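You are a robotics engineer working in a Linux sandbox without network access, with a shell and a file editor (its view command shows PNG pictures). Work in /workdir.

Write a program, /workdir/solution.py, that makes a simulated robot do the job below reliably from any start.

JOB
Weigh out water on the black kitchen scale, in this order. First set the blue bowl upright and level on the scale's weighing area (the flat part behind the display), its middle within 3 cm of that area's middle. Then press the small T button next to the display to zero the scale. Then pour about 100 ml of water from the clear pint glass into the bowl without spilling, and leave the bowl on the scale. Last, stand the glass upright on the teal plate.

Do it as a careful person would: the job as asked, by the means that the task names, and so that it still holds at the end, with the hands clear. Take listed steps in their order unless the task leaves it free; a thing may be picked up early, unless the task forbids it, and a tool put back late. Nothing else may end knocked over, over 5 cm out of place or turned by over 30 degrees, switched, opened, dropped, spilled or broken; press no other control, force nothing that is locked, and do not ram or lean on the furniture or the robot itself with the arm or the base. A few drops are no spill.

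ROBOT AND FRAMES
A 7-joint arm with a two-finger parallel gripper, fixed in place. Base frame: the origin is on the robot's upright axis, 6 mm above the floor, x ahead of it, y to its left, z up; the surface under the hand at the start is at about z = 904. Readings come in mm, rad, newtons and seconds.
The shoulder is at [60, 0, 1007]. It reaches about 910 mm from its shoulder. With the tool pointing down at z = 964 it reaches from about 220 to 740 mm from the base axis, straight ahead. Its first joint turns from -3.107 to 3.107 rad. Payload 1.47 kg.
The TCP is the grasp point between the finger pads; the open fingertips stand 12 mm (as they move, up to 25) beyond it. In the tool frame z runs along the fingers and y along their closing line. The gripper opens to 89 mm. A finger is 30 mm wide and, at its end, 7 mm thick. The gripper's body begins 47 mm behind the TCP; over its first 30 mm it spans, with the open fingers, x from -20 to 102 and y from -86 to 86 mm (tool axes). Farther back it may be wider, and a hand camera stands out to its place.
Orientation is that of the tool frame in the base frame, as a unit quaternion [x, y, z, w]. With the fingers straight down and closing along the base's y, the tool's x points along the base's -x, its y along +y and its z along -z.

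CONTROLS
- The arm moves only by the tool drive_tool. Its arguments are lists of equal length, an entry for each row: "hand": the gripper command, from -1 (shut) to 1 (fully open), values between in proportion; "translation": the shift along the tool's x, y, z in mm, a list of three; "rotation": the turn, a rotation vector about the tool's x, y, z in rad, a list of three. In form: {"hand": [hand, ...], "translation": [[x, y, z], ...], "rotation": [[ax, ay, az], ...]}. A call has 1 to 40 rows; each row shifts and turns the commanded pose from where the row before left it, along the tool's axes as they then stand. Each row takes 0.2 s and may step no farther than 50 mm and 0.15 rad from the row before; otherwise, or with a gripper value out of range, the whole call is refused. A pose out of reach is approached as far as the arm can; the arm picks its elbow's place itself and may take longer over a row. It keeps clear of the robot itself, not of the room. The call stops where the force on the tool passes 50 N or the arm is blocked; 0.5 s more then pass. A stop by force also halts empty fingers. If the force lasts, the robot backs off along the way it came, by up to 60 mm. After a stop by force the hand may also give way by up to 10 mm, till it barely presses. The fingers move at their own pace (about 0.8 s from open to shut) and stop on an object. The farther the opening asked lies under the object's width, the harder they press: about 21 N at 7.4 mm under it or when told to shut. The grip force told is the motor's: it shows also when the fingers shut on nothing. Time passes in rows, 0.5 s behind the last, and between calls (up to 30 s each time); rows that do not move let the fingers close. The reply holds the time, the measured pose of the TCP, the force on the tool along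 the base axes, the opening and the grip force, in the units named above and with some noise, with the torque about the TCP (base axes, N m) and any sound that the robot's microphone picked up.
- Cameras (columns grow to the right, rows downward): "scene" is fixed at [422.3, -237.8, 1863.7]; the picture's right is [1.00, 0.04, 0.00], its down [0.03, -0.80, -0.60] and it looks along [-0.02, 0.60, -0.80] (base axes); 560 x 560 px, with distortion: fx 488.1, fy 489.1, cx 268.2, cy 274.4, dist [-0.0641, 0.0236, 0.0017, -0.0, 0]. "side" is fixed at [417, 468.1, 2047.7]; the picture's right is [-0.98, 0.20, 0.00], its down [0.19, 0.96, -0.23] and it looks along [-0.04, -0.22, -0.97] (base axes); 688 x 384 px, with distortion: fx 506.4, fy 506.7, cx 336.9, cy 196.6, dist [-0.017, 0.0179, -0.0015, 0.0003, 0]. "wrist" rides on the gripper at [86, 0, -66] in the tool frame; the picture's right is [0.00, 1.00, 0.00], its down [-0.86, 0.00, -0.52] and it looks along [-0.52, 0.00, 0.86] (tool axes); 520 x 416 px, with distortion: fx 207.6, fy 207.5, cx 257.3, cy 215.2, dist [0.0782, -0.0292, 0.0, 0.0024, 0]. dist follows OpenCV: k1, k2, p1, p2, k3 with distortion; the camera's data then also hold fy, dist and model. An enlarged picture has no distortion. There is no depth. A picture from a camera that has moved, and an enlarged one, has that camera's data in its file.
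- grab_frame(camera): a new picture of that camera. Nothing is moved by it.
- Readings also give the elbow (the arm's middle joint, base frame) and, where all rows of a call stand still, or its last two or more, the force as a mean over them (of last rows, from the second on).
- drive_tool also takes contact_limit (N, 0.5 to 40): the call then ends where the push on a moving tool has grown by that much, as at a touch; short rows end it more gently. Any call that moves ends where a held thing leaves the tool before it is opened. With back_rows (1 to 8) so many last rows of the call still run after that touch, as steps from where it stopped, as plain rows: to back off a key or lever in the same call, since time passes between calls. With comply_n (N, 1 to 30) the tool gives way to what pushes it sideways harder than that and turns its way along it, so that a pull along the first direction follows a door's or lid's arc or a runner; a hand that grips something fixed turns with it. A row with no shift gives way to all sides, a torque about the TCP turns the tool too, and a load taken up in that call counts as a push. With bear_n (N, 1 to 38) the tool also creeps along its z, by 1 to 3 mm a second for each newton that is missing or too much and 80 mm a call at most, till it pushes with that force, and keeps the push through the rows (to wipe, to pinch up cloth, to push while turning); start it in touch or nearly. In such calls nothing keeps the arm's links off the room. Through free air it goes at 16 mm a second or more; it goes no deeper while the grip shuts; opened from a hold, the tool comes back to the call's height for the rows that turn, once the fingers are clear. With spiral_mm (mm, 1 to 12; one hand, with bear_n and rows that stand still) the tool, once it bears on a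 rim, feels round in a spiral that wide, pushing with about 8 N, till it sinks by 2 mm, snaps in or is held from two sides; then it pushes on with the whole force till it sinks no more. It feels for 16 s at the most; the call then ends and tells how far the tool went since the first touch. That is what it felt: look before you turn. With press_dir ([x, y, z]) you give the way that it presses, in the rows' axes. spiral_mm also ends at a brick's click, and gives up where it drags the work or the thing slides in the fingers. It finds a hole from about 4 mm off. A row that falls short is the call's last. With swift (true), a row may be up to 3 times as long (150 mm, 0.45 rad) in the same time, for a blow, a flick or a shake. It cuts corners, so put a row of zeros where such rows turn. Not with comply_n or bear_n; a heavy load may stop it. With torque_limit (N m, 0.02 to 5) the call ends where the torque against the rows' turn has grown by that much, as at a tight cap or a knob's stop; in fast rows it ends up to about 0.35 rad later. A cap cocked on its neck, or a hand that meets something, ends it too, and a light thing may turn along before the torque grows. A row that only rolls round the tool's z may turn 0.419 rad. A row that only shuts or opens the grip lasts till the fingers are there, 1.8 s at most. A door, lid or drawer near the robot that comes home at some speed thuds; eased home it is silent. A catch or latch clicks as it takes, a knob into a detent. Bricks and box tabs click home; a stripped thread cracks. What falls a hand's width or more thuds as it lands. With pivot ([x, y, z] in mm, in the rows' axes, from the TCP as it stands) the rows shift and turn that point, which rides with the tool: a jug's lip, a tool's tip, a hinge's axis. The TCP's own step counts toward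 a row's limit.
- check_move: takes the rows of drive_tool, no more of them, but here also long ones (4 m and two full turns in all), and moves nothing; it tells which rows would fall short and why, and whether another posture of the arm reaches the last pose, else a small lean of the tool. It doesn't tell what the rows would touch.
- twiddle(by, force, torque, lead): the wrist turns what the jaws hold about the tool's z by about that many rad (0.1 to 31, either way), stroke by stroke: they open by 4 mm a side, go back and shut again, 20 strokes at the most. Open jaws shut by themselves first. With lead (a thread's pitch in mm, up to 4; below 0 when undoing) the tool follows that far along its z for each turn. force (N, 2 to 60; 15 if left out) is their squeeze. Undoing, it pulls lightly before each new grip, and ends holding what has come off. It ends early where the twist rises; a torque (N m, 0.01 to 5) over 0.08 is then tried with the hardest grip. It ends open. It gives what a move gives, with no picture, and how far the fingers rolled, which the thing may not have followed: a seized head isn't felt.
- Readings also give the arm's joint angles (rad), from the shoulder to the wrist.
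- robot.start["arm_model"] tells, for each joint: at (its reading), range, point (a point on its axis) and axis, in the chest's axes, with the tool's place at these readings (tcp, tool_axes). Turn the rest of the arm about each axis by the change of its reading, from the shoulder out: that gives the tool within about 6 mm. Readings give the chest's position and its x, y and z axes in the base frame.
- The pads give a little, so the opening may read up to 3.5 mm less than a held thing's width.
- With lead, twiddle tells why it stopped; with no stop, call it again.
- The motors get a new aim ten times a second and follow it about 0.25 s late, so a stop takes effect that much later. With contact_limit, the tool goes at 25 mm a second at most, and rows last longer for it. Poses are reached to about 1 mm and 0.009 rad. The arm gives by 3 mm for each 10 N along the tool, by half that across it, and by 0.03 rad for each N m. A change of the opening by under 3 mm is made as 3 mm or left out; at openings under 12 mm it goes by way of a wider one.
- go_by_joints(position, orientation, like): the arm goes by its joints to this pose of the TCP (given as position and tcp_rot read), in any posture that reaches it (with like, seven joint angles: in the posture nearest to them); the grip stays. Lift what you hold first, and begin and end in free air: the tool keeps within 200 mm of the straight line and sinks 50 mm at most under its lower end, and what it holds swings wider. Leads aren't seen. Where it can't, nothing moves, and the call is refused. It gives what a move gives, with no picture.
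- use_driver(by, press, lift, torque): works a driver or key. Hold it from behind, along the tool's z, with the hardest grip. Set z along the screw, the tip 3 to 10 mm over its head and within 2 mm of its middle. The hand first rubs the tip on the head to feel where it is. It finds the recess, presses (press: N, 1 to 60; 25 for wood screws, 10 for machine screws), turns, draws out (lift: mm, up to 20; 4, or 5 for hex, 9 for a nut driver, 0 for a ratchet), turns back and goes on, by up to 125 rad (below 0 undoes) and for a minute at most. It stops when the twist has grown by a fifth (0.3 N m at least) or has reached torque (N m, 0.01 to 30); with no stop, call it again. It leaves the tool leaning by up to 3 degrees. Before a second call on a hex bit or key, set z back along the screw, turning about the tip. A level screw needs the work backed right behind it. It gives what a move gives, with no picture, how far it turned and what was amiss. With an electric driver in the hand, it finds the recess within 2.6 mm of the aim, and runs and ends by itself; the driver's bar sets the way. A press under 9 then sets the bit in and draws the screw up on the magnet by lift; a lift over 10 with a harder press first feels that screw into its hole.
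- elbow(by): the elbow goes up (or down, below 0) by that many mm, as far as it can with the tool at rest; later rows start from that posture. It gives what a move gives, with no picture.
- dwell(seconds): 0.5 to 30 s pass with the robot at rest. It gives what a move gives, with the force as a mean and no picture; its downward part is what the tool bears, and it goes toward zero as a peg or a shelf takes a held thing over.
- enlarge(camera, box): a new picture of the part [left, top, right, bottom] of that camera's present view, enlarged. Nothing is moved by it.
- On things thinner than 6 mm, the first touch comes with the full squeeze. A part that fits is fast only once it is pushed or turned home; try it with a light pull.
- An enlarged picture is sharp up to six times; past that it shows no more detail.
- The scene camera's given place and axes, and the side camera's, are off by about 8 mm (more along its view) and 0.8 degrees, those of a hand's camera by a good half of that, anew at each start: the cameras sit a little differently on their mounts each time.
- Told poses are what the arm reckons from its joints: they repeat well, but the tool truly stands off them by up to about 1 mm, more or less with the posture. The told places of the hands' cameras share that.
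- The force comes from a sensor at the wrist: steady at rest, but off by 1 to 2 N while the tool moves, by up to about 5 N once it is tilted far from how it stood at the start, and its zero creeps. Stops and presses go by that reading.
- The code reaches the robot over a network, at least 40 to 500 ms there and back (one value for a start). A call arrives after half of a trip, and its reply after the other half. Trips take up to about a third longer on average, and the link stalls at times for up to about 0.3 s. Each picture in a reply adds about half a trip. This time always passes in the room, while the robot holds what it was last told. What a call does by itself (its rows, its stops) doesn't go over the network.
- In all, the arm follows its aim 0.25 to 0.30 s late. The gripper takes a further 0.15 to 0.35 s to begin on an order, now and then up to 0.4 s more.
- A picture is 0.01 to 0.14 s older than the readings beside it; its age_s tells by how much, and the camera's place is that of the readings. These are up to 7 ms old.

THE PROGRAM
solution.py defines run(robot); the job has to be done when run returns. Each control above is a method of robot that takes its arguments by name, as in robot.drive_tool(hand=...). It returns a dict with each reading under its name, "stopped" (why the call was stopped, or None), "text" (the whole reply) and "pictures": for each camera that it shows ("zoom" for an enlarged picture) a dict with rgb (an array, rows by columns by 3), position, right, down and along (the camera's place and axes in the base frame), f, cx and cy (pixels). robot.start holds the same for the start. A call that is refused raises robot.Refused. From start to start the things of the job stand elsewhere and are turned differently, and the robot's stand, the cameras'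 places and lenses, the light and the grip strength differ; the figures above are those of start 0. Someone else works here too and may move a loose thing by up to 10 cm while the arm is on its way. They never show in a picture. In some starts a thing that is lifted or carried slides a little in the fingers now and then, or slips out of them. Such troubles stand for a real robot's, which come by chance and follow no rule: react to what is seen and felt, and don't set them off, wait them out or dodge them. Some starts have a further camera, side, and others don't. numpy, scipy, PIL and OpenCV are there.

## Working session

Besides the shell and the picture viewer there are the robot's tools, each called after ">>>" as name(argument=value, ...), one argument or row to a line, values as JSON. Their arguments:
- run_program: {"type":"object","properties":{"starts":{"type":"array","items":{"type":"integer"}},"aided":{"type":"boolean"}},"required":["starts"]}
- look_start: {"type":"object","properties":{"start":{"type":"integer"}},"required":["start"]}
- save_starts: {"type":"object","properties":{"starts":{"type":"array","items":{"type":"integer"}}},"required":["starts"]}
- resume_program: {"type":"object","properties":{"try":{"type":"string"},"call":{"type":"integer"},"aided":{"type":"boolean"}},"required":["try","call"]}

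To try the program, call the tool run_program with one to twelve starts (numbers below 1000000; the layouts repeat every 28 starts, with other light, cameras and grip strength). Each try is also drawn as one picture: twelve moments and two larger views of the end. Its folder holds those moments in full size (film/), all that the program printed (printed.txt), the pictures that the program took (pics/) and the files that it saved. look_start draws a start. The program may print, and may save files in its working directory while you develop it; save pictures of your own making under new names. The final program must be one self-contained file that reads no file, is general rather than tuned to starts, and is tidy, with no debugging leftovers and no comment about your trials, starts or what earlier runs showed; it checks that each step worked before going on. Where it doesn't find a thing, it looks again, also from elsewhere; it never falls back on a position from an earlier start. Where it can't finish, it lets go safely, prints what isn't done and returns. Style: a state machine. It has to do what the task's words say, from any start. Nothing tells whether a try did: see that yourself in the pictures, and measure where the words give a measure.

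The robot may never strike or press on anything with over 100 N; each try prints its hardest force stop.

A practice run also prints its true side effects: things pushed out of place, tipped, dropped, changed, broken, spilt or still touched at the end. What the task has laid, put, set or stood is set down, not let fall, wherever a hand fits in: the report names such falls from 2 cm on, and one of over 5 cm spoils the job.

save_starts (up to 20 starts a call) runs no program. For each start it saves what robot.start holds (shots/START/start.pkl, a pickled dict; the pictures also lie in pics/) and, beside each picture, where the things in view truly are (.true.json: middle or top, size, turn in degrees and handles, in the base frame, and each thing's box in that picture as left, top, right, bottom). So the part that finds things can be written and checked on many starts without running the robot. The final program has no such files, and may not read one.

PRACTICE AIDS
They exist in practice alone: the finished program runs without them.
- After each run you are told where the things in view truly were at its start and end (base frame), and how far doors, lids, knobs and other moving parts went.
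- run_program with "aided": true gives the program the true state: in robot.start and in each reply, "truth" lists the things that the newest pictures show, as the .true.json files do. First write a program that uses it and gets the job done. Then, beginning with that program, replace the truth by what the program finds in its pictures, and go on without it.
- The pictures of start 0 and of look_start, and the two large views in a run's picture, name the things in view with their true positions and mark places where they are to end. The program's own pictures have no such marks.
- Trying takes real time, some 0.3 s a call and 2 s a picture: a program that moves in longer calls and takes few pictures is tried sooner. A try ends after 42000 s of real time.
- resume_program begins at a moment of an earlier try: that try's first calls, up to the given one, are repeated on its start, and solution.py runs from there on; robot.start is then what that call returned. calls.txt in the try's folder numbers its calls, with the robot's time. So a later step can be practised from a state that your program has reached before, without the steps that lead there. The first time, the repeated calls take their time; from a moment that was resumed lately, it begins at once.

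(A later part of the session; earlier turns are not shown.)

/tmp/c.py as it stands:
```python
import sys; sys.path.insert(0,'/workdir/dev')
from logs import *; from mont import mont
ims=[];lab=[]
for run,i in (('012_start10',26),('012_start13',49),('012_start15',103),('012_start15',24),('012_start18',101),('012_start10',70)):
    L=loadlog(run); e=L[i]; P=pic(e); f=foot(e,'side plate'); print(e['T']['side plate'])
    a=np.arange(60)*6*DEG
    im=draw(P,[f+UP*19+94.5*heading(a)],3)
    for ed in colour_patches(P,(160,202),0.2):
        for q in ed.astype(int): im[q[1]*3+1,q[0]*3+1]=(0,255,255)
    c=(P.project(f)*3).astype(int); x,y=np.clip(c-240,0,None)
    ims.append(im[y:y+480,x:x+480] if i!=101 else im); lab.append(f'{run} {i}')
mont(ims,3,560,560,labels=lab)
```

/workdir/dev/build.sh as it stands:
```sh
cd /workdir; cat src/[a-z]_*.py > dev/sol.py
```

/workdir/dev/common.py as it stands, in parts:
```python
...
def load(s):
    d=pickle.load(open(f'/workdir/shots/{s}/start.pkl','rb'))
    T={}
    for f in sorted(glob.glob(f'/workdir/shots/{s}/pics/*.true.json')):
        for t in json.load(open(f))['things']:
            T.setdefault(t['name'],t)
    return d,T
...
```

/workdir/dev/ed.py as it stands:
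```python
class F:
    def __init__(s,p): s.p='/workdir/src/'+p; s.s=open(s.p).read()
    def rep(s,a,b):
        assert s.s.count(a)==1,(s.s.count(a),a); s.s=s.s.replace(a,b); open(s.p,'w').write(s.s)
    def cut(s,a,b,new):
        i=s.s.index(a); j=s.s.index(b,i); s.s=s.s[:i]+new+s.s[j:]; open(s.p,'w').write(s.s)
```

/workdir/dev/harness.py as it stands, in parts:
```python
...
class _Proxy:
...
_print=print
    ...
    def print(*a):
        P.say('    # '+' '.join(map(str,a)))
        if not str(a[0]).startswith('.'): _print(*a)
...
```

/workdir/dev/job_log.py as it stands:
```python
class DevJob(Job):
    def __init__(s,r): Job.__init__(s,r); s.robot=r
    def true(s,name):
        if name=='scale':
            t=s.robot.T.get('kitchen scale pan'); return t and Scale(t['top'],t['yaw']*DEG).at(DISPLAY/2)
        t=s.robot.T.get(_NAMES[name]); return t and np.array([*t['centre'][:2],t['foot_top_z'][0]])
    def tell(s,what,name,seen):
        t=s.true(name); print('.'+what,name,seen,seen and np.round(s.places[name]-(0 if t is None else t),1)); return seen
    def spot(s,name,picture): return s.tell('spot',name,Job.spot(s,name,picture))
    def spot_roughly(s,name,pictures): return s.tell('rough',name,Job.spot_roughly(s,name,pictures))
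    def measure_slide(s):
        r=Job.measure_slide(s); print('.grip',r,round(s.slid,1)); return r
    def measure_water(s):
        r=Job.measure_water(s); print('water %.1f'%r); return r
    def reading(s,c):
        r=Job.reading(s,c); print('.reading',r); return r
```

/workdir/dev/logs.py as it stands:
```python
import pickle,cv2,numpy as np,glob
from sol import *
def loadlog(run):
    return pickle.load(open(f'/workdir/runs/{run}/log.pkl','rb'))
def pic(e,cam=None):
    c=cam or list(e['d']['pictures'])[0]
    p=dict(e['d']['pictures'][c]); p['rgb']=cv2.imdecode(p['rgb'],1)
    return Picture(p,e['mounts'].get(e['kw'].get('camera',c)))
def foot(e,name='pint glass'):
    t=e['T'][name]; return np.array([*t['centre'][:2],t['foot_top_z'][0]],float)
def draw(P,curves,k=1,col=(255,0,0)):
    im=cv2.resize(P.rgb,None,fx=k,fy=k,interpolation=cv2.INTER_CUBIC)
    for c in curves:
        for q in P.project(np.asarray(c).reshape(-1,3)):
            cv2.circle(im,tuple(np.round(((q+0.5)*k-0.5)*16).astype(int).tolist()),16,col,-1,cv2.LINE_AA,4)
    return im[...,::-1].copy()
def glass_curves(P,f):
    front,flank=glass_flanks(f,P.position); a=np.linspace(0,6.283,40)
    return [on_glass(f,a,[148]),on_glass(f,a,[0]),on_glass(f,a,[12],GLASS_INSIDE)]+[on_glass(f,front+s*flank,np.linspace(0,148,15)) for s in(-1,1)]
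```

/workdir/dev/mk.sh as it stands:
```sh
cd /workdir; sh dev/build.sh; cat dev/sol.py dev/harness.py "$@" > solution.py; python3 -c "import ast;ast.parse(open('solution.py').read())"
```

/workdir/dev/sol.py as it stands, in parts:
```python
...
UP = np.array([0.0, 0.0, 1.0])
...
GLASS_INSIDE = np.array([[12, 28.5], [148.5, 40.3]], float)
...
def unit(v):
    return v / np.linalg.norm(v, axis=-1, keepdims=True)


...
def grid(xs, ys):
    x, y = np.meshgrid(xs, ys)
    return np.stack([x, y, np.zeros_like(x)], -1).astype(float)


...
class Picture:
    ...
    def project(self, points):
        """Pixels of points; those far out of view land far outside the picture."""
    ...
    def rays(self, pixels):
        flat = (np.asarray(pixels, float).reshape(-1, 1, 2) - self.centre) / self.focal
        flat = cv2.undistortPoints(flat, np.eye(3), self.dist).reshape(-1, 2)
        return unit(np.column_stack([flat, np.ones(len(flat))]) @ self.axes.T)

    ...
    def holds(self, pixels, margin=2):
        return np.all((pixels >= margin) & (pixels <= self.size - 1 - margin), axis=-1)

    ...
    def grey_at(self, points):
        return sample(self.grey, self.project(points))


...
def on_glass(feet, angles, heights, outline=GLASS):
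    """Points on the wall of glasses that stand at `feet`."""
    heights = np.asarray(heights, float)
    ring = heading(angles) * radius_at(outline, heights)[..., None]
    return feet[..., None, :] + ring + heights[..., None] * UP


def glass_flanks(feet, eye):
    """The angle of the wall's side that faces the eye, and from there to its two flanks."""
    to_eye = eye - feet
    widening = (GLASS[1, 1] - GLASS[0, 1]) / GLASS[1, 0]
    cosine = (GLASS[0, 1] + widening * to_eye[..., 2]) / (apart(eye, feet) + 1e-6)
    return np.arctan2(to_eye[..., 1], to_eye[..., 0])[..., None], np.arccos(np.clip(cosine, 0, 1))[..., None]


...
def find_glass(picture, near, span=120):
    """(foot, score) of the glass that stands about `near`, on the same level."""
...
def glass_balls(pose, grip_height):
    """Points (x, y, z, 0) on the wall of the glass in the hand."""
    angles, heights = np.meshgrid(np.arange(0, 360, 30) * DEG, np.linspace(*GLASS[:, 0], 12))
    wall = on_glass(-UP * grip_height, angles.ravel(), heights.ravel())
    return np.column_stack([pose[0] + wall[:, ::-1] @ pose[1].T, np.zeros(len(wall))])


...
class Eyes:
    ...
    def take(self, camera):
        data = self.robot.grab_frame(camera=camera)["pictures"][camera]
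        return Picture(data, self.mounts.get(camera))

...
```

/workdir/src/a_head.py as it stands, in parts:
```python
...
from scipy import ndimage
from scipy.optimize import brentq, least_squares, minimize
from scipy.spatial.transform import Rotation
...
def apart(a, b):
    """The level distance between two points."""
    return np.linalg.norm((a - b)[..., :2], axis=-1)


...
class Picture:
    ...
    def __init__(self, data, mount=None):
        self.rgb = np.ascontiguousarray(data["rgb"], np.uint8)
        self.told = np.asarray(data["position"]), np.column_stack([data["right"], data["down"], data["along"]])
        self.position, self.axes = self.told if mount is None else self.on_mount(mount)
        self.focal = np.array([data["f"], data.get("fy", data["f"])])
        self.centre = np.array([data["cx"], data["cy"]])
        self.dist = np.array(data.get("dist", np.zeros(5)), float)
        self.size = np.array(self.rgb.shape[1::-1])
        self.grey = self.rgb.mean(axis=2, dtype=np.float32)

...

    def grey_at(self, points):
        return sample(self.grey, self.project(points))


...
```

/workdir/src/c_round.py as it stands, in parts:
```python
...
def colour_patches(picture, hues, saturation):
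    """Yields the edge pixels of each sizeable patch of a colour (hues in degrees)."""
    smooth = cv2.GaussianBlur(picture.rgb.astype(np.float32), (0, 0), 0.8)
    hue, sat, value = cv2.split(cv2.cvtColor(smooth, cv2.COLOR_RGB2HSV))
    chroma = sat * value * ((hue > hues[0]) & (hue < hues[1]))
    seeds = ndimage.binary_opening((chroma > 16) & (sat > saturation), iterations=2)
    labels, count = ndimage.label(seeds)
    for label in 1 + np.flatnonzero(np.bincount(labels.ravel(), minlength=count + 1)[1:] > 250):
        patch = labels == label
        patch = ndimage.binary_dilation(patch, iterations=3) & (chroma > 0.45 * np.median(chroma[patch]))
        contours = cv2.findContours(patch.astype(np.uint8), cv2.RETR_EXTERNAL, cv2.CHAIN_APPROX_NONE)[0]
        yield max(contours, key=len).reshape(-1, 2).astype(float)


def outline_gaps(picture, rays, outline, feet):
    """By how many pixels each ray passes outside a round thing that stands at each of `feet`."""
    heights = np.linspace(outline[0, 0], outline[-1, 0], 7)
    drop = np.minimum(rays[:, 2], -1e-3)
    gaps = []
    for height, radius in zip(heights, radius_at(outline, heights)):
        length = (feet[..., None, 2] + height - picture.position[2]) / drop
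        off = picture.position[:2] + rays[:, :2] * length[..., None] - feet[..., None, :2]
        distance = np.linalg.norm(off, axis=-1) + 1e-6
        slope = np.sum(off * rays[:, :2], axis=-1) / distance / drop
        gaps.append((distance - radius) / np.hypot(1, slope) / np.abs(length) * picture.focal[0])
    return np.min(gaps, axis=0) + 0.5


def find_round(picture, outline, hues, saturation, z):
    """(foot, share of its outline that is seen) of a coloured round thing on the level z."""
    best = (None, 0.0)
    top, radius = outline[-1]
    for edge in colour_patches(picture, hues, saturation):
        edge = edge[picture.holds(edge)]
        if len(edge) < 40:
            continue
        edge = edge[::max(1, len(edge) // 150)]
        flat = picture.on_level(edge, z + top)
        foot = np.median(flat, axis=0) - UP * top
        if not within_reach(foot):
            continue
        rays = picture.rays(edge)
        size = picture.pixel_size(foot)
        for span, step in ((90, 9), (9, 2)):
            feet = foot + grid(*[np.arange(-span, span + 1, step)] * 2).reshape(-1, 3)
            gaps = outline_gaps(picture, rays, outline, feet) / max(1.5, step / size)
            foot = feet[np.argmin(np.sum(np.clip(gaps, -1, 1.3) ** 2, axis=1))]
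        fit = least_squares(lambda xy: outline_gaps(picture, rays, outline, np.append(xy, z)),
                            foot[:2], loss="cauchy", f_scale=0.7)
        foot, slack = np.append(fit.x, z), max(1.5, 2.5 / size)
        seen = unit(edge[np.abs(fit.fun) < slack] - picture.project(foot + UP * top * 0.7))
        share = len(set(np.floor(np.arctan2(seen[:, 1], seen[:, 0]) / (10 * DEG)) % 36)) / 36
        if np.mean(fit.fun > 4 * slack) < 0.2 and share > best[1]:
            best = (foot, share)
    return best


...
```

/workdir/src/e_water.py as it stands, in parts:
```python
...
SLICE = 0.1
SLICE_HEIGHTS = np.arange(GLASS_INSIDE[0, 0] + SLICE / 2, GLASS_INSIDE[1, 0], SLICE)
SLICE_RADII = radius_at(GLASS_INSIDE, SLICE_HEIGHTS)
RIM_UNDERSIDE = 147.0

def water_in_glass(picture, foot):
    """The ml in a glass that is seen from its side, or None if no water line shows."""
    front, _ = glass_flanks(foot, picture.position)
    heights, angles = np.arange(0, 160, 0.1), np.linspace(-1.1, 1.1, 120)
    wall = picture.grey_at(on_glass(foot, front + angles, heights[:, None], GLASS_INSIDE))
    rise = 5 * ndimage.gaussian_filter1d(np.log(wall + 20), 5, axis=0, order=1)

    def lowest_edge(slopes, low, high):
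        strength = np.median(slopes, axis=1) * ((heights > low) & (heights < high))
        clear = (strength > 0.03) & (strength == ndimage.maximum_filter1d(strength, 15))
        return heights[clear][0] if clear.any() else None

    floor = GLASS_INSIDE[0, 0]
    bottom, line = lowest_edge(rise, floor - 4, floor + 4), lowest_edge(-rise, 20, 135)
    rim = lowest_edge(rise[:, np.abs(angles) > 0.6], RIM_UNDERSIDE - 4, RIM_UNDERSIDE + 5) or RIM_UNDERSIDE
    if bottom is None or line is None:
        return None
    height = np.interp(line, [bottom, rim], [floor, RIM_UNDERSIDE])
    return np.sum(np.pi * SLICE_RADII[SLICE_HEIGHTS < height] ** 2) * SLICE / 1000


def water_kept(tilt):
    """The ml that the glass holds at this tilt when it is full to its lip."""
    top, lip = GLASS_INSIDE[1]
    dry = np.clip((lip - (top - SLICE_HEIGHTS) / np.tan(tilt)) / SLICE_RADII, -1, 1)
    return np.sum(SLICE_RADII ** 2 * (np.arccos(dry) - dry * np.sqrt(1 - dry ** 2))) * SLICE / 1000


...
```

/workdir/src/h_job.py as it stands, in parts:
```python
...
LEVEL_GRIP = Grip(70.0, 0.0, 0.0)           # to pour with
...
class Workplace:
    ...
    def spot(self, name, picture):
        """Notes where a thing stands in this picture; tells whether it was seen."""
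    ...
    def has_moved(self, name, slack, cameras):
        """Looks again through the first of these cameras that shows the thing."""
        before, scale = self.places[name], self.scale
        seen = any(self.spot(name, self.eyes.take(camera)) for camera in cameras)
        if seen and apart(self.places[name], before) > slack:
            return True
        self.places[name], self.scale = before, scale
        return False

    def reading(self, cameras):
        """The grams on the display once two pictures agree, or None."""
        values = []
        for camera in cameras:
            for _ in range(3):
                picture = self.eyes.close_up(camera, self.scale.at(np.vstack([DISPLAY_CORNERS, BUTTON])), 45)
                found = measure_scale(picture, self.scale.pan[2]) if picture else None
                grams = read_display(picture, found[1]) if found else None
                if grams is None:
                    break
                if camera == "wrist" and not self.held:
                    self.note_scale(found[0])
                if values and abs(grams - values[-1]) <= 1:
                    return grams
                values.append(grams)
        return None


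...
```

View /tmp/m.png

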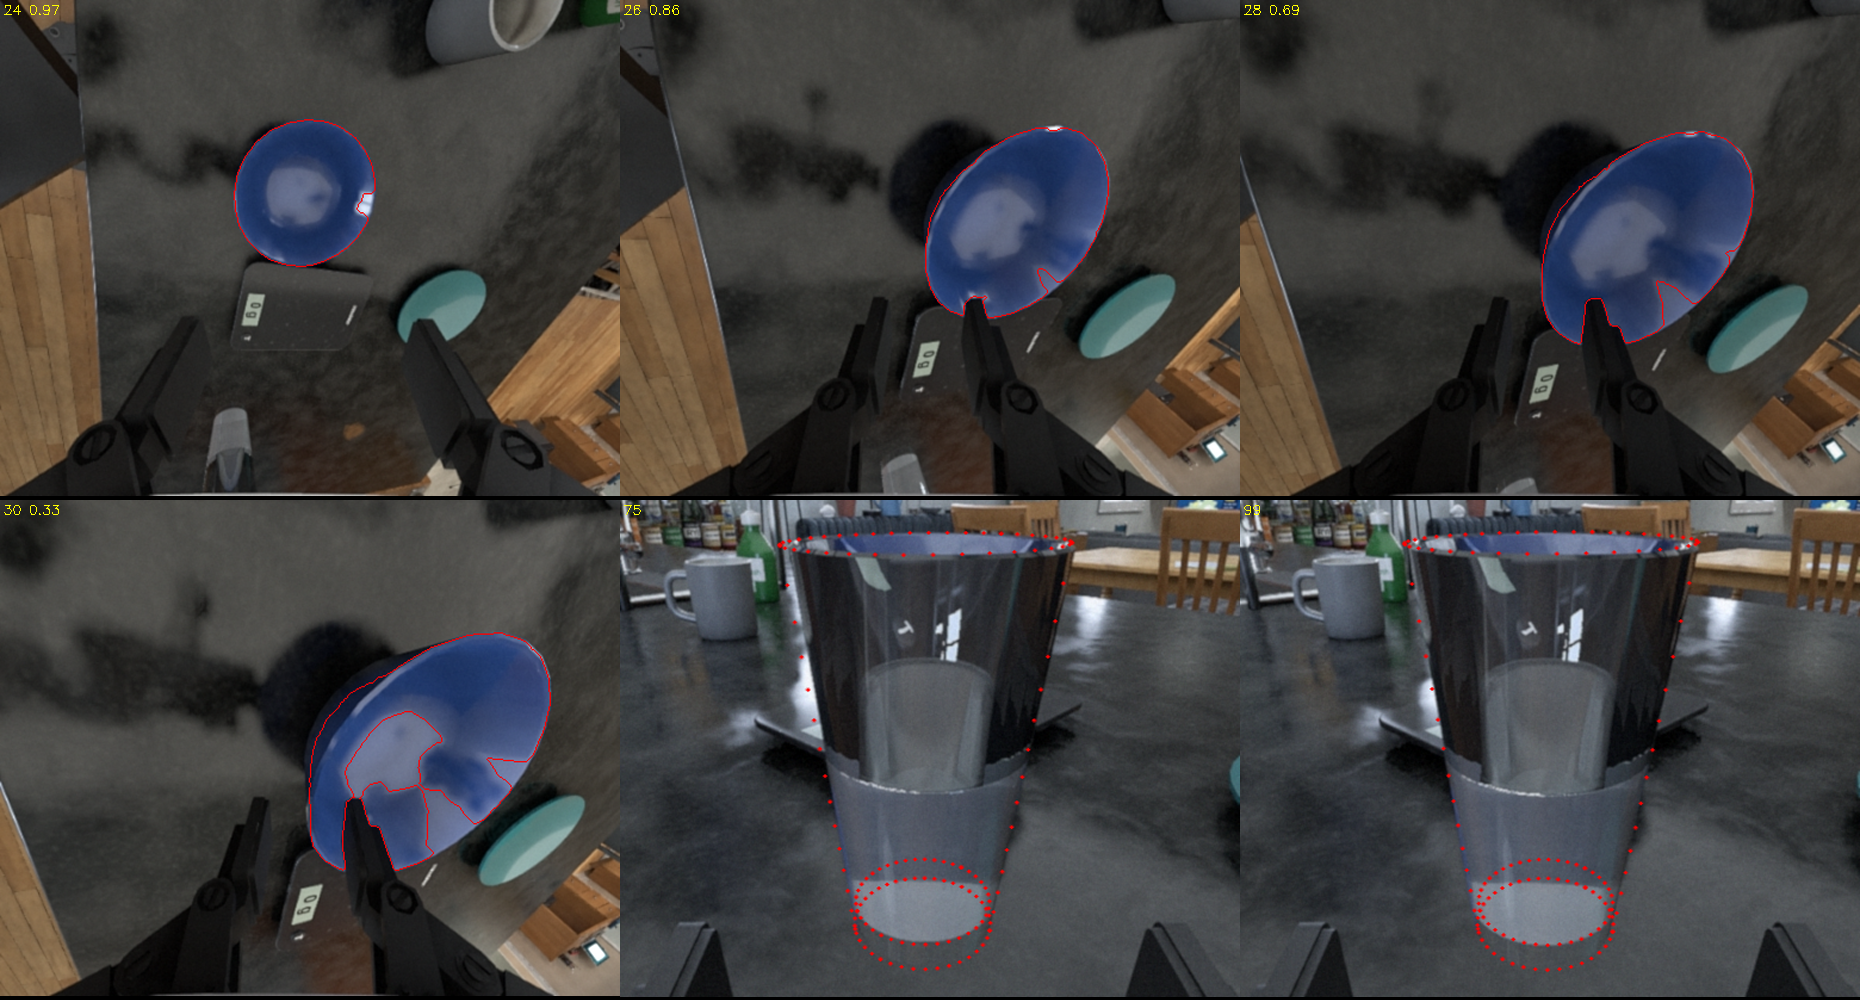

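```bash
cd /workdir/dev && sed -i "s/('012_start15',24)/('012_start14',24)/" /tmp/c.py && python3 /tmp/c.py
```

```text
{'name': 'side plate', 'centre': [491.0, 601.0, 913.0], 'size': [190.0, 181.0, 20.0], 'yaw': 106.0, 'tilt': 0, 'foot_top_z': [904.0, 923.0]}
{'name': 'side plate', 'centre': [574.0, -664.0, 911.0], 'size': [190.0, 181.0, 20.0], 'yaw': -131.0, 'tilt': 0, 'foot_top_z': [902.0, 921.0]}
{'name': 'side plate', 'centre': [664.0, -428.0, 911.0], 'size': [190.0, 181.0, 20.0], 'yaw': -86.0, 'tilt': 0, 'foot_top_z': [901.0, 921.0]}
{'name': 'side plate', 'centre': [683.0, 560.0, 917.0], 'size': [190.0, 181.0, 20.0], 'yaw': 105.0, 'tilt': 0, 'foot_top_z': [907.0, 927.0]}
{'name': 'side plate', 'centre': [431.0, 680.0, 914.0], 'size': [190.0, 181.0, 20.0], 'yaw': 19.0, 'tilt': 0, 'foot_top_z': [904.0, 923.0]}
{'name': 'side plate', 'centre': [491.0, 601.0, 913.0], 'size': [190.0, 181.0, 20.0], 'yaw': 106.0, 'tilt': 0, 'foot_top_z': [904.0, 923.0]}
```

View /tmp/m.png

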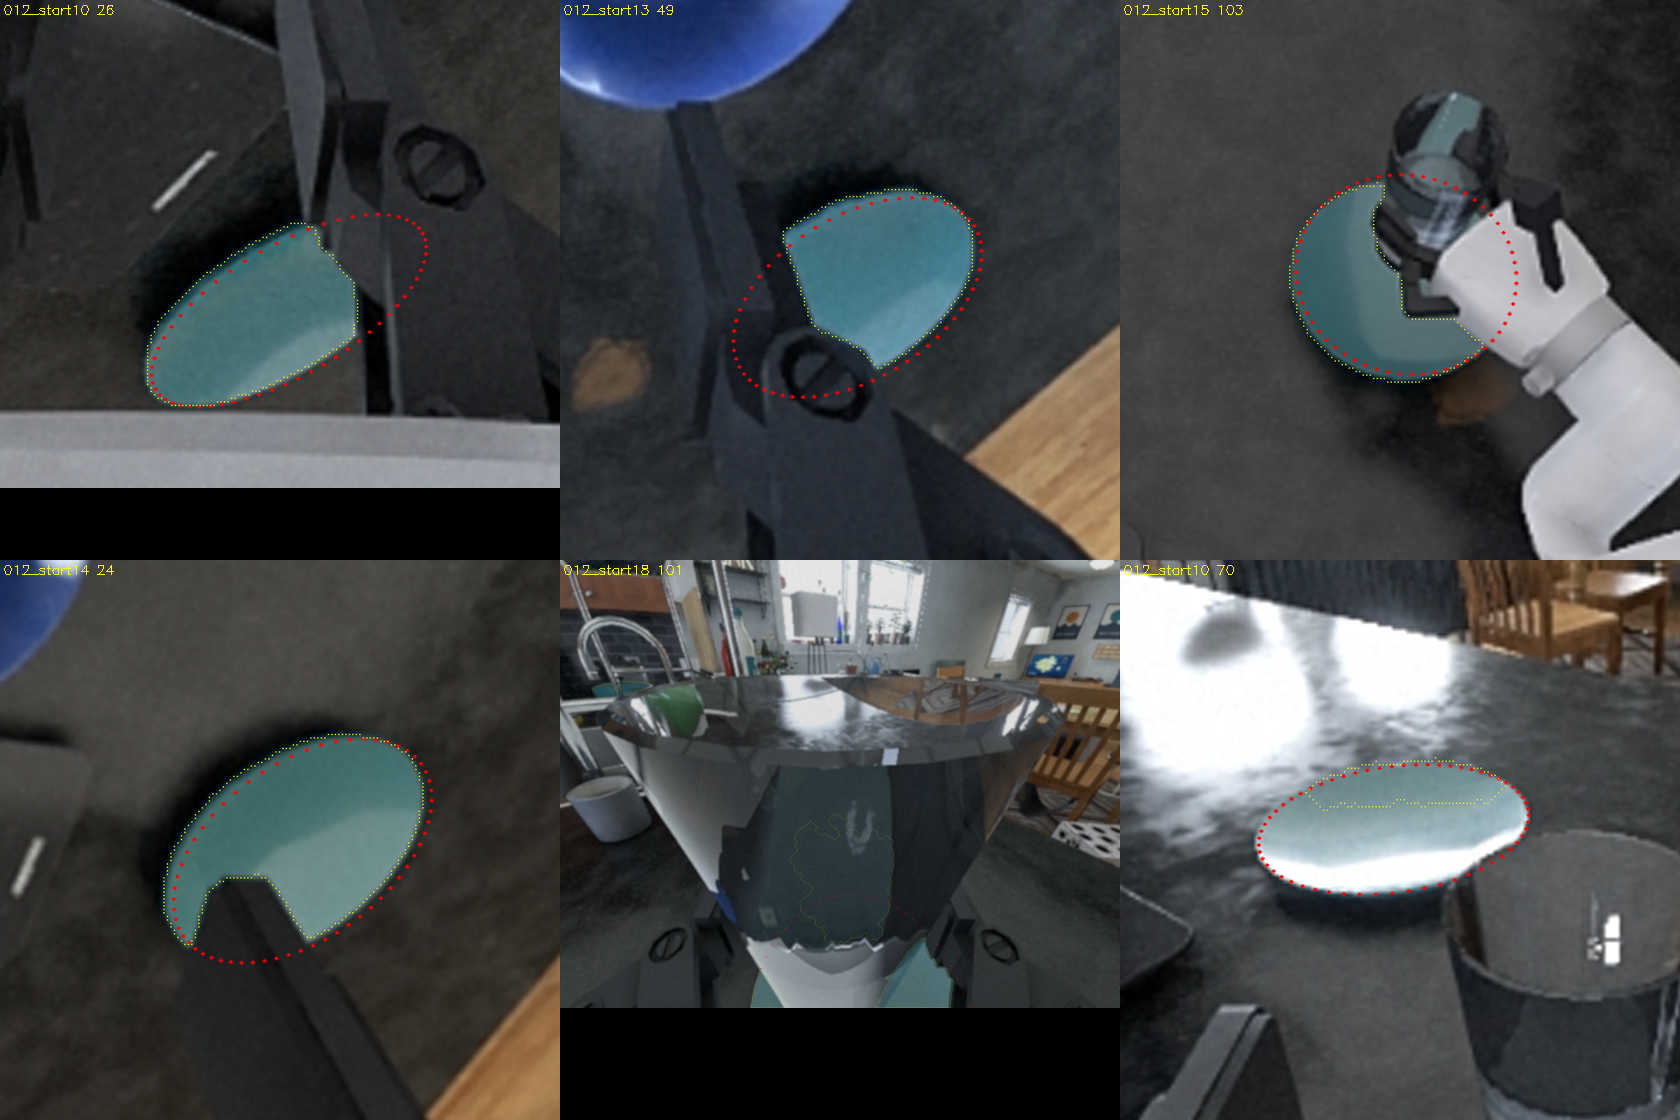

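```bash
cd /workdir/dev && cat > /tmp/e.py <<'E'
import sys; sys.path.insert(0,'/workdir/dev')
from ed import F
f=F('c_round.py')
f.rep('''    """By how many pixels each ray passes outside a round thing that stands at each of `feet`."""''',
'''    """By how many pixels each ray passes outside the outline, or the rim, of a round thing at each of `feet`."""''')
f.rep('''    return np.min(gaps, axis=0) + 0.5
''','''    body, rim = np.min(gaps, axis=0) + 0.5, gaps[-1] + 0.5
    return np.where(np.abs(rim) < np.abs(body), rim, body)
''')
f.rep('''    for edge in colour_patches(picture, hues, saturation):
        edge = edge[picture.holds(edge)]
        if len(edge) < 40:''','''    edges = [edge[picture.holds(edge)] for edge in colour_patches(picture, hues, saturation)]
    for edge in edges:
        if len(edge) < 40:''')
f.rep('''        seen = unit(edge[np.abs(fit.fun) < slack] - picture.project(foot + UP * top * 0.7))
''','''        every = np.vstack(edges)
        fitting = np.abs(outline_gaps(picture, picture.rays(every), outline, foot)) < slack
        seen = every[fitting] - picture.project(foot + UP * top * 0.7)
''')
f=F('e_water.py')
f.cut('def water_in_glass','def water_kept','''def water_line(picture, foot):
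    """(clearness, height) of the water line in a glass that is seen from its side."""
    front, _ = glass_flanks(foot, picture.position)
    heights, angles = np.arange(0, 160, 0.1), np.linspace(-1.1, 1.1, 80)
    wall = picture.grey_at(on_glass(foot, front + angles, heights[:, None], GLASS_INSIDE))
    rise = 5 * ndimage.gaussian_filter1d(np.log(wall + 20), 5, axis=0, order=1)

    def lowest_edge(slopes, low, high):
        strength = np.median(slopes, axis=1) * ((heights > low) & (heights < high))
        clear = (strength > 0.03) & (strength == ndimage.maximum_filter1d(strength, 15))
        return (strength[clear][0], heights[clear][0]) if clear.any() else (0.0, (low + high) / 2)

    floor = GLASS_INSIDE[0, 0]
    bottom, line = lowest_edge(rise, floor - 4, floor + 4), lowest_edge(-rise, 20, 135)
    rim = lowest_edge(rise[:, np.abs(angles) > 0.6], RIM_UNDERSIDE - 4.5, RIM_UNDERSIDE + 4.5)
    return bottom[0] * line[0], np.interp(line[1], [bottom[1], rim[1]], [floor, RIM_UNDERSIDE])


def water_in_glass(picture, foot):
    """The ml in a glass that stands about on this foot, or None if no water line shows."""
    feet = foot + grid(*[(-1.5, 0, 1.5)] * 2).reshape(-1, 3)
    clearness, height = max(water_line(picture, place) for place in feet)
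    if not clearness:
        return None
    return np.sum(np.pi * SLICE_RADII[SLICE_HEIGHTS < height] ** 2) * SLICE / 1000


''')
E
python3 /tmp/e.py; sh build.sh; python3 t_bowl.py | grep -E "bowl', '(scene|side)|'pick_bowl|check_bowl'|check_glass|plate', '(scene|side)|pick_glass>locate"
cat > t_level.py <<'E'
from logs import *; import os
for run in sorted(os.listdir('/workdir/runs')):
    if run<'011' or not os.path.exists(f'/workdir/runs/{run}/log.pkl'): continue
    for i,e in enumerate(loadlog(run)):
        if e['name']=='enlarge' and 'pick_glass' in e['where']:
            P=pic(e); f=foot(e); g,s=find_glass(P,f,12)
            print(run,i,np.round(g-f,1),'%.2f'%s,water_in_glass(P,g),np.round([water_line(P,g+d)[1] for d in grid(*[(-1.5,0,1.5)]*2).reshape(-1,3)],1))
E
python3 t_level.py
```

```text
('prep bowl', 'scene', '') 30 seen 28 min s 0.00 err med 2.3 max 4.9 []
('prep bowl', 'side', '') 38 seen 37 min s 0.19 err med 1.3 max 5.2 []
('prep bowl', 'wrist', 'check_bowl') 9 seen 9 min s 0.97 err med 1.6 max 3.7 []
('prep bowl', 'wrist', 'pick_bowl') 23 seen 23 min s 0.56 err med 1.2 max 5.0 []
('prep bowl', 'wrist', 'pick_bowl>close_in') 38 seen 38 min s 0.56 err med 2.5 max 4.1 []
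('prep bowl', 'wrist', 'pick_bowl>locate>look_closely') 13 seen 13 min s 0.97 err med 1.4 max 2.8 []
('side plate', 'scene', '') 31 seen 31 min s 0.50 err med 6.2 max 8.6 [('start4', 69)]
('side plate', 'side', '') 38 seen 37 min s 0.00 err med 5.8 max 10.6 [('start3', 74), ('start4', 70), ('start4', 74), ('start15', 103)]
('side plate', 'wrist', 'check_bowl') 14 seen 14 min s 0.42 err med 7.2 max 13.5 [('start13', 49), ('start15', 49), ('start25', 48), ('start25', 85)]
('side plate', 'wrist', 'check_glass') 8 seen 8 min s 0.67 err med 1.8 max 2.3 []
('side plate', 'wrist', 'check_glass>locate>look_closely') 8 seen 8 min s 0.81 err med 2.3 max 4.4 []
('side plate', 'wrist', 'pick_bowl') 13 seen 15 min s 0.61 err med 7.3 max 25.3 [('start1', 18), ('start2', 16), ('start2', 21), ('start3', 16)]
('side plate', 'wrist', 'pick_bowl>close_in') 23 seen 22 min s 0.00 err med 16.8 max 18.8 [('start10', 26), ('start10', 28), ('start14', 26), ('start14', 28)]
('side plate', 'wrist', 'pick_bowl>locate>look_closely') 12 seen 11 min s 0.28 err med 9.3 max 12.5 [('start13', 24), ('start14', 24), ('start14', 43), ('start14', 62)]
('side plate', 'wrist', 'pick_glass>locate>look_closely') 14 seen 15 min s 0.67 err med 3.0 max 7.8 []
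011_start1 52 [ 1.  -0.5  0. ] 0.63 214.37393071974023 [80.7 80.6 80.4 80.7 80.6 80.4 80.4 80.5 80.5]
011_start11 53 [0.5 0.5 0. ] 0.64 215.86584687701512 [81.  81.1 81.5 81.  81.1 81.4 81.2 81.  80.8]
011_start2 52 [-0.5  0.5  0. ] 0.63 215.86584687701512 [81.1 81.  81.1 81.4 81.3 81.2 76.3 81.3 81.3]
011_start3 52 [0.  0.5 0. ] 0.59 213.629095182666 [80.7 80.2 80.7 79.9 80.  80.6 79.9 80.4 80.5]
011_start4 52 [-0.5  2.5  0. ] 0.62 211.7702774066168 [80.7 81.  80.6 80.1 80.  80.7 88.1 80.2 80.1]
011_start7 52 [0.5 0.5 0. ] 0.64 214.74662905323618 [82.  80.8 81.3 80.4 80.9 81.1 80.5 80.7 81.1]
011_start9 52 [3. 3. 0.] 0.57 214.37393071974023 [80.7 80.7 80.8 80.6 80.7 80.5 80.6 80.7 80.4]
012_start10 75 [1.5 1.  0. ] 0.63 215.1195144926442 [80.9 80.9 80.7 81.  80.9 80.9 80.8 80.9 80.9]
012_start13 76 [ 0. -2.  0.] 0.55 213.629095182666 [80.8 80.2 80.3 80.6 80.5 80.4 80.3 80.2 79.9]
012_start14 151 [1.5 1.5 0. ] 0.60 215.49258708491897 [81.3 81.1 80.7 80.8 81.  80.9 77.7 80.8 81.1]
012_start15 76 [1. 0. 0.] 0.57 215.1195144926442 [81.  80.8 80.9 81.  80.8 80.7 77.8 81.  80.9]
012_start16 92 [-0.5 -1.   0. ] 0.61 215.49258708491897 [80.9 81.  81.2 80.7 80.8 81.1 80.6 80.6 81.1]
012_start17 75 [1.  1.5 0. ] 0.66 215.1195144926442 [81.  80.9 80.5 81.3 80.9 80.6 81.  80.9 80.8]
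012_start18 76 [1.5 0.  0. ] 0.70 213.25695788517848 [80.2 80.5 80.  80.2 80.4 80.1 80.7 80.4 80.1]
012_start25 75 [-1.5  0.   0. ] 0.53 215.1195144926442 [81.  81.4 80.9 76.1 76.7 81.1 76.4 76.9 78. ]
012_start25 99 [0.5 0.  0. ] 0.52 216.61292824849016 [81.3 81.1 81.2 87.5 81.  81.  81.5 78.3 80.9]
```

```bash
cd /workdir/dev && cat > /tmp/e.py <<'E'
import sys; sys.path.insert(0,'/workdir/dev')
from ed import F
f=F('c_round.py')
f.rep('''    """By how many pixels each ray passes outside the outline, or the rim, of a round thing at each of `feet`."""''','''    """By how many pixels each ray passes outside a round thing that stands at each of `feet`."""''')
f.rep('''    body, rim = np.min(gaps, axis=0) + 0.5, gaps[-1] + 0.5
    return np.where(np.abs(rim) < np.abs(body), rim, body)
''','''    return np.min(gaps, axis=0) + 0.5
''')
f.rep('''        patch = ndimage.binary_dilation(patch, iterations=3) & (chroma > 0.45 * np.median(chroma[patch]))
''','''        vivid = chroma > 0.45 * np.median(chroma[patch])
        patch = ndimage.binary_propagation(patch, mask=vivid & (sat > 0.7 * saturation))
        patch = ndimage.binary_dilation(patch, iterations=3) & vivid
''')
E
python3 /tmp/e.py; sh build.sh; python3 t_bowl.py | grep -E "bowl', '(scene|side)|'pick_bowl|check_bowl'|check_glass|plate', '(scene|side)|pick_glass>locate"; cat t_start.py | head -40
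```

```text
('prep bowl', 'scene', '') 30 seen 28 min s 0.00 err med 2.3 max 4.1 []
('prep bowl', 'side', '') 38 seen 37 min s 0.22 err med 1.3 max 5.0 []
('prep bowl', 'wrist', 'check_bowl') 9 seen 9 min s 1.00 err med 1.6 max 3.7 []
('prep bowl', 'wrist', 'pick_bowl') 23 seen 23 min s 0.67 err med 0.8 max 4.5 []
('prep bowl', 'wrist', 'pick_bowl>close_in') 38 seen 38 min s 0.53 err med 1.1 max 3.3 []
('prep bowl', 'wrist', 'pick_bowl>locate>look_closely') 13 seen 13 min s 0.97 err med 1.4 max 2.8 []
('side plate', 'scene', '') 31 seen 31 min s 0.56 err med 6.3 max 8.7 [('start4', 69), ('start4', 73)]
('side plate', 'side', '') 38 seen 37 min s 0.00 err med 5.7 max 10.2 [('start4', 70), ('start4', 74), ('start15', 103), ('start15', 106)]
('side plate', 'wrist', 'check_bowl') 14 seen 14 min s 0.42 err med 7.2 max 13.3 [('start13', 49), ('start15', 49), ('start25', 48), ('start25', 85)]
('side plate', 'wrist', 'check_glass') 8 seen 4 min s 0.00 err med 1.3 max 2.0 []
('side plate', 'wrist', 'check_glass>locate>look_closely') 8 seen 8 min s 0.81 err med 2.2 max 4.2 []
('side plate', 'wrist', 'pick_bowl') 13 seen 15 min s 0.58 err med 7.0 max 37.4 [('start1', 18), ('start2', 21), ('start3', 16), ('start3', 18)]
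('side plate', 'wrist', 'pick_bowl>close_in') 23 seen 22 min s 0.00 err med 15.8 max 17.5 [('start10', 26), ('start10', 28), ('start14', 26), ('start14', 28)]
('side plate', 'wrist', 'pick_bowl>locate>look_closely') 12 seen 11 min s 0.28 err med 9.1 max 12.3 [('start13', 24), ('start14', 24), ('start14', 43), ('start14', 62)]
('side plate', 'wrist', 'pick_glass>locate>look_closely') 14 seen 15 min s 0.67 err med 3.0 max 7.8 []
from common import *
from sol import *
import time,sys
for s in starts():
    d,T=load(s); out='%3d'%s
    for cam in ('scene','side','wrist'):
        if cam not in d['pictures']: continue
        P=Picture(d['pictures'][cam]); t=time.time()
        sc=find_scale(P,926)
        out+=' | '+('S %3.0f %4.0f'%(apart(sc.pan,np.array(T['kitchen scale pan']['top'])),(sc.yaw/DEG-T['kitchen scale pan']['yaw']+180)%360-180) if sc else 'S   -    -')
        for f,n in ((find_bowl,'prep bowl'),(find_plate,'side plate')):
            p,sh=f(P,908.)
            out+=' %s %3.0f %.2f'%(n[5].upper(),apart(p,np.array(T[n]['centre'])),sh) if p is not None else ' %s   -    -'%n[5].upper()
    print(out,'%.2f'%(time.time()-t))
```

```bash
cd /workdir/dev && cat > /tmp/e.py <<'E'
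import sys; sys.path.insert(0,'/workdir/dev')
from ed import F
f=F('c_round.py')
f.rep('''of each sizeable patch of a colour (hues in degrees)."""''','''of each sizeable patch of a colour (hues in degrees), without and with its gloss."""''')
f.cut('''        patch = labels == label
''','''def outline_gaps''','''        core = labels == label
        vivid = chroma > 0.45 * np.median(chroma[core])
        for patch in (core, ndimage.binary_propagation(core, mask=vivid & (sat > 0.7 * saturation))):
            patch = ndimage.binary_dilation(patch, iterations=3) & vivid
            contours = cv2.findContours(patch.astype(np.uint8), cv2.RETR_EXTERNAL, cv2.CHAIN_APPROX_NONE)[0]
            yield max(contours, key=len).reshape(-1, 2).astype(float)


''')
f=F('a_head.py')
f.rep('brentq, least_squares, minimize','brentq, least_squares')
f.rep('''    def grey_at(self, points):
''','''    def black_out(self, points):
        """Takes the colour out of what a body with these corners covers."""
        pixels = self.project(points)
        cv2.fillConvexPoly(self.rgb, cv2.convexHull(pixels[self.holds(pixels, -200)].astype(np.int32)), (0, 0, 0))

    def grey_at(self, points):
''')
f.rep('np.ascontiguousarray(data["rgb"], np.uint8)','np.array(data["rgb"], np.uint8, order="C")')
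f=F('h_job.py')
f.rep('''        seen = any(self.spot(name, self.eyes.take(camera)) for camera in cameras)
        if seen and apart(self.places[name], before) > slack:
            return True
''','''        for camera in cameras:
            picture = self.eyes.take(camera)
            if self.held == "glass" and camera == "wrist":
                picture.black_out(glass_balls(self.arm.pose, LEVEL_GRIP.height)[:, :3])
            if self.spot(name, picture):
                break
        if apart(self.places[name], before) > slack:
            return True
''')
E
python3 /tmp/e.py; sh build.sh; python3 t_bowl.py | grep -E "bowl', '(scene|side)|'pick_bowl|check_bowl'|check_glass|plate', '(scene|side)|pick_glass>locate"; python3 t_start.py
```

```text
('prep bowl', 'scene', '') 30 seen 28 min s 0.00 err med 2.2 max 4.1 []
('prep bowl', 'side', '') 38 seen 37 min s 0.22 err med 1.3 max 5.0 []
('prep bowl', 'wrist', 'check_bowl') 9 seen 9 min s 1.00 err med 1.6 max 3.7 []
('prep bowl', 'wrist', 'pick_bowl') 23 seen 23 min s 0.72 err med 0.8 max 4.5 []
('prep bowl', 'wrist', 'pick_bowl>close_in') 38 seen 38 min s 0.53 err med 1.1 max 3.3 []
('prep bowl', 'wrist', 'pick_bowl>locate>look_closely') 13 seen 13 min s 0.97 err med 1.4 max 2.8 []
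('side plate', 'scene', '') 31 seen 31 min s 0.56 err med 6.3 max 8.7 [('start4', 69), ('start4', 73)]
('side plate', 'side', '') 38 seen 37 min s 0.00 err med 5.7 max 10.3 [('start4', 70), ('start4', 74), ('start15', 103), ('start15', 106)]
('side plate', 'wrist', 'check_bowl') 14 seen 14 min s 0.42 err med 7.2 max 13.3 [('start13', 49), ('start15', 49), ('start25', 48), ('start25', 85)]
('side plate', 'wrist', 'check_glass') 8 seen 8 min s 0.69 err med 1.8 max 2.1 []
('side plate', 'wrist', 'check_glass>locate>look_closely') 8 seen 8 min s 0.81 err med 2.2 max 4.2 []
('side plate', 'wrist', 'pick_bowl') 13 seen 15 min s 0.58 err med 7.0 max 37.3 [('start1', 18), ('start2', 21), ('start3', 16), ('start3', 18)]
('side plate', 'wrist', 'pick_bowl>close_in') 23 seen 22 min s 0.00 err med 16.2 max 17.6 [('start10', 26), ('start10', 28), ('start14', 26), ('start14', 28)]
('side plate', 'wrist', 'pick_bowl>locate>look_closely') 12 seen 11 min s 0.28 err med 9.1 max 12.3 [('start13', 24), ('start14', 24), ('start14', 43), ('start14', 62)]
('side plate', 'wrist', 'pick_glass>locate>look_closely') 14 seen 15 min s 0.67 err med 3.0 max 7.8 []
  0 | S   9   -0 B   9 1.00 P  13 1.00 | S  13   -0 B  12 1.00 P  16 1.00 | S   8    0 B  14 1.00 P  21 1.00 0.29
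  1 | S  18   -0 B  23 0.78 P  12 1.00 | S   6   -0 B   6 1.00 P   4 0.83 | S   3   -0 B   8 0.89 P   5 1.00 0.30
  2 | S  25    0 B  30 0.78 P   7 0.53 | S   8   -1 B   4 1.00 P   5 0.94 | S   4   -1 B  11 0.47 P  14 0.53 0.31
  3 | S  23   -1 B  20 0.81 P  21 0.83 | S   5   -1 B   6 1.00 P   8 1.00 | S   5   -0 B  61 0.58 P   3 0.89 0.85
  4 | S  23   -0 B  30 0.89 P  22 1.00 | S   6   -1 B   8 1.00 P  10 1.00 | S   8    0 B  11 0.97 P  20 0.89 0.23
  5 | S  29    1 B  26 0.94 P  24 0.67 | S  14   -0 B  15 0.67 P  17 0.61 | S  12   -1 B   5 0.64 P  22 0.44 0.34
  6 | S  20   -0 B  23 0.67 P  27 0.58 | S   7   -1 B   5 1.00 P   5 1.00 | S  11    2 B  15 0.92 P   6 0.92 0.26
  7 | S  13   -0 B  13 0.89 P  17 1.00 | S   5   -1 B   6 1.00 P   7 1.00 | S   3   -0 B   4 1.00 P   4 1.00 0.29
  8 | S  20    0 B  24 0.97 P  15 0.86 | S   2   -0 B   6 0.75 P   2 0.94 | S   3   -1 B   6 0.53 P   2 0.64 0.36
  9 | S   9   -2 B  11 0.94 P   6 1.00 | S  13    0 B  12 1.00 P  13 1.00 | S  11   -0 B   8 0.61 P  17 0.64 0.30
 10 | S  14   -0 B   9 0.83 P  13 1.00 | S   6   -1 B   7 1.00 P   6 1.00 | S   3   -1 B   5 1.00 P   7 0.56 0.29
 11 | S  12   -1 B  17 0.83 P   9 1.00 | S   1    1 B   2 1.00 P   2 1.00 | S   3   -0 B   4 0.75 P   0 0.78 0.27
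 13 | S  17   -0 B  24 0.69 P  13 0.78 | S   2   -0 B   1 1.00 P   6 1.00 | S   3   -0 B   2 1.00 P  11 0.50 0.37
 14 | S  21   -1 B  18 0.86 P  24 1.00 | S  15   -1 B  11 1.00 P  14 0.72 | S   5   -1 B   4 1.00 P   4 0.69 0.29
 15 | S  32   -1 B  41 0.78 P  21 1.00 | S  10   -1 B   9 1.00 P  10 1.00 | S   8    1 B  10 0.89 P   6 0.75 0.28
 16 | S  38    0 B  57 0.78 P  24 0.50 | S  18   -0 B  13 0.97 P  17 0.69 | S   8    0 B   -    - P  16 0.58 0.19
 17 | S   5   -3 B  12 0.92 P   7 1.00 | S   4    1 B   8 1.00 P   3 1.00 | S   3   -1 B   0 1.00 P  14 0.69 0.25
 18 | S  15   -1 B  13 0.89 P   9 1.00 | S   3    1 B   6 1.00 P   6 1.00 | S   5    0 B   4 0.92 P   6 0.67 0.29
 19 | S  31   -2 B  27 0.97 P  52 1.00 | S   4    0 B   3 1.00 P   7 0.97 | S   7   -0 B   -    - P   5 0.56 0.15
 20 | S  14   -0 B  15 0.89 P  18 1.00 | S   8    1 B   5 1.00 P   6 0.94 | S  11   -1 B   -    - P  13 0.78 0.15
 21 | S  23   -0 B  37 0.86 P  14 0.58 | S  12   -0 B  13 1.00 P  10 1.00 | S   5   -1 B   8 1.00 P   8 1.00 0.30
 22 | S  22   -1 B  25 0.81 P  18 1.00 | S   6   -0 B   6 1.00 P  10 1.00 | S   5   -1 B   -    - P   7 0.64 0.15
 23 | S  10   -0 B   8 0.94 P  14 0.75 | S  12    1 B  13 0.92 P  11 1.00 | S   9   -0 B   -    - P   2 0.42 0.12
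 24 | S  19   -2 B  20 0.83 P  12 1.00 | S  11   -1 B   9 1.00 P  18 1.00 | S   6   -3 B   6 1.00 P   6 1.00 0.26
 25 | S  22   -2 B  33 0.78 P  14 0.53 | S   6   -1 B   1 0.83 P   4 0.64 | S   6   -1 B  10 0.83 P   4 0.67 0.32
 26 | S  11   -3 B  24 0.83 P   3 0.53 | S   9   -0 B   7 1.00 P   8 1.00 | S  11   -0 B   9 0.75 P  16 0.39 0.21
 27 | S  23   -1 B  26 0.94 P  29 0.81 | S   1   -1 B   5 1.00 P   5 0.94 | S   7    0 B  10 0.69 P  11 0.75 0.22
 28 | S  16   -0 B  13 0.61 P  21 0.56 | S  11    0 B  11 0.92 P  12 0.89 | S   -    - B   -    - P   5 0.83 0.16
 29 | S  41   -1 B  46 0.72 P  33 1.00 | S  11   -1 B  14 1.00 P  11 1.00 | S   -    - B   4 1.00 P   -    - 0.68
 30 | S  14    0 B  17 0.81 P  14 0.64 | S   9    0 B   7 1.00 P   8 1.00 | S  10   -0 B  21 0.44 P   -    - 0.15
 31 | S  21   -0 B  27 0.81 P  11 0.94 | S   5   -0 B   5 1.00 P   2 1.00 | S   5   -0 B   5 0.53 P   5 0.81 0.27
 32 | S   3   -1 B   9 0.97 P   8 0.89 | S   6    0 B   5 1.00 P   8 1.00 | S   6   -1 B   5 0.75 P   -    - 0.22
 33 | S  17    0 B  27 0.83 P   8 0.61 | S   3    0 B   3 1.00 P   4 0.94 | S   6   -0 B  14 0.64 P   3 0.78 0.25
 34 | S   5    0 B   8 0.75 P   8 1.00 | S   6   -1 B   6 1.00 P   9 1.00 | S   1    1 B   3 1.00 P   4 0.19 0.21
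 35 | S  19   -0 B  22 0.83 P  12 1.00 | S   4   -0 B   8 0.97 P   5 0.97 | S   3   -1 B   8 0.97 P   5 0.03 0.21
 36 | S  14   -0 B  17 0.75 P   8 1.00 | S   3   -1 B   3 0.97 P   2 1.00 | S   6   -1 B   6 0.44 P  13 0.86 0.27
 37 | S  30   -1 B  41 0.75 P  25 1.00 | S  14   -1 B  14 1.00 P  13 1.00 | S   2   -1 B   2 1.00 P   4 1.00 0.24
 38 | S  10   -1 B   7 0.86 P  13 0.86 | S   6   -1 B   6 0.86 P   9 0.83 | S   7   -0 B  12 0.56 P  11 0.28 0.30
 39 | S  14    2 B  16 0.78 P  18 0.75 | S  10   -1 B   9 0.75 P   7 0.67 | S   5   -0 B   -    - P   7 0.56 0.19
```

```bash
cd /workdir && cat > dev/vary.py <<'E'
"""vary.py start:NAME=expr,NAME=expr ... > override file"""
import sys,pickle
tab={}
for a in sys.argv[1:]:
    s,v=a.split(':',1); d=pickle.load(open(f'/workdir/shots/{s}/start.pkl','rb'))
    tab[round(d['pictures']['scene']['position'][0],1),round(d['pictures']['scene']['f'],1)]=v.replace(',',';')
print('''
_run0=run
def run(robot):
    p=robot.start['pictures']['scene']; code=%r.get((round(p['position'][0],1),round(p['f'],1)),'NOT_FOUND=1')
    _print('variant',code); exec(code,globals()); _run0(robot)
'''%tab)
E
python3 dev/vary.py 20:A=1 21:A=1 22:A=1 23:LIP_SHORT=25 24:POUR_RATE=12*DEG 26:POUR_RATE=5*DEG 27:LIP_SHORT=25,POUR_RATE=12*DEG 28:POUR_LAG=0.8*DEG > /tmp/ov.py; cat /tmp/ov.py; sh dev/mk.sh dev/job_log.py /tmp/ov.py
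```

```text
_run0=run
def run(robot):
    p=robot.start['pictures']['scene']; code={(np.float64(880.5), 499.8): 'A=1', (np.float64(608.4), 477.2): 'A=1', (np.float64(1118.1), 653.7): 'A=1', (np.float64(-456.3), 561.7): 'LIP_SHORT=25', (np.float64(1028.7), 463.3): 'POUR_RATE=12*DEG', (np.float64(-28.9), 472.9): 'POUR_RATE=5*DEG', (np.float64(-310.5), 564.6): 'LIP_SHORT=25;POUR_RATE=12*DEG', (np.float64(-367.8), 710.2): 'POUR_LAG=0.8*DEG'}.get((round(p['position'][0],1),round(p['f'],1)),'NOT_FOUND=1')
    _print('variant',code); exec(code,globals()); _run0(robot)
```

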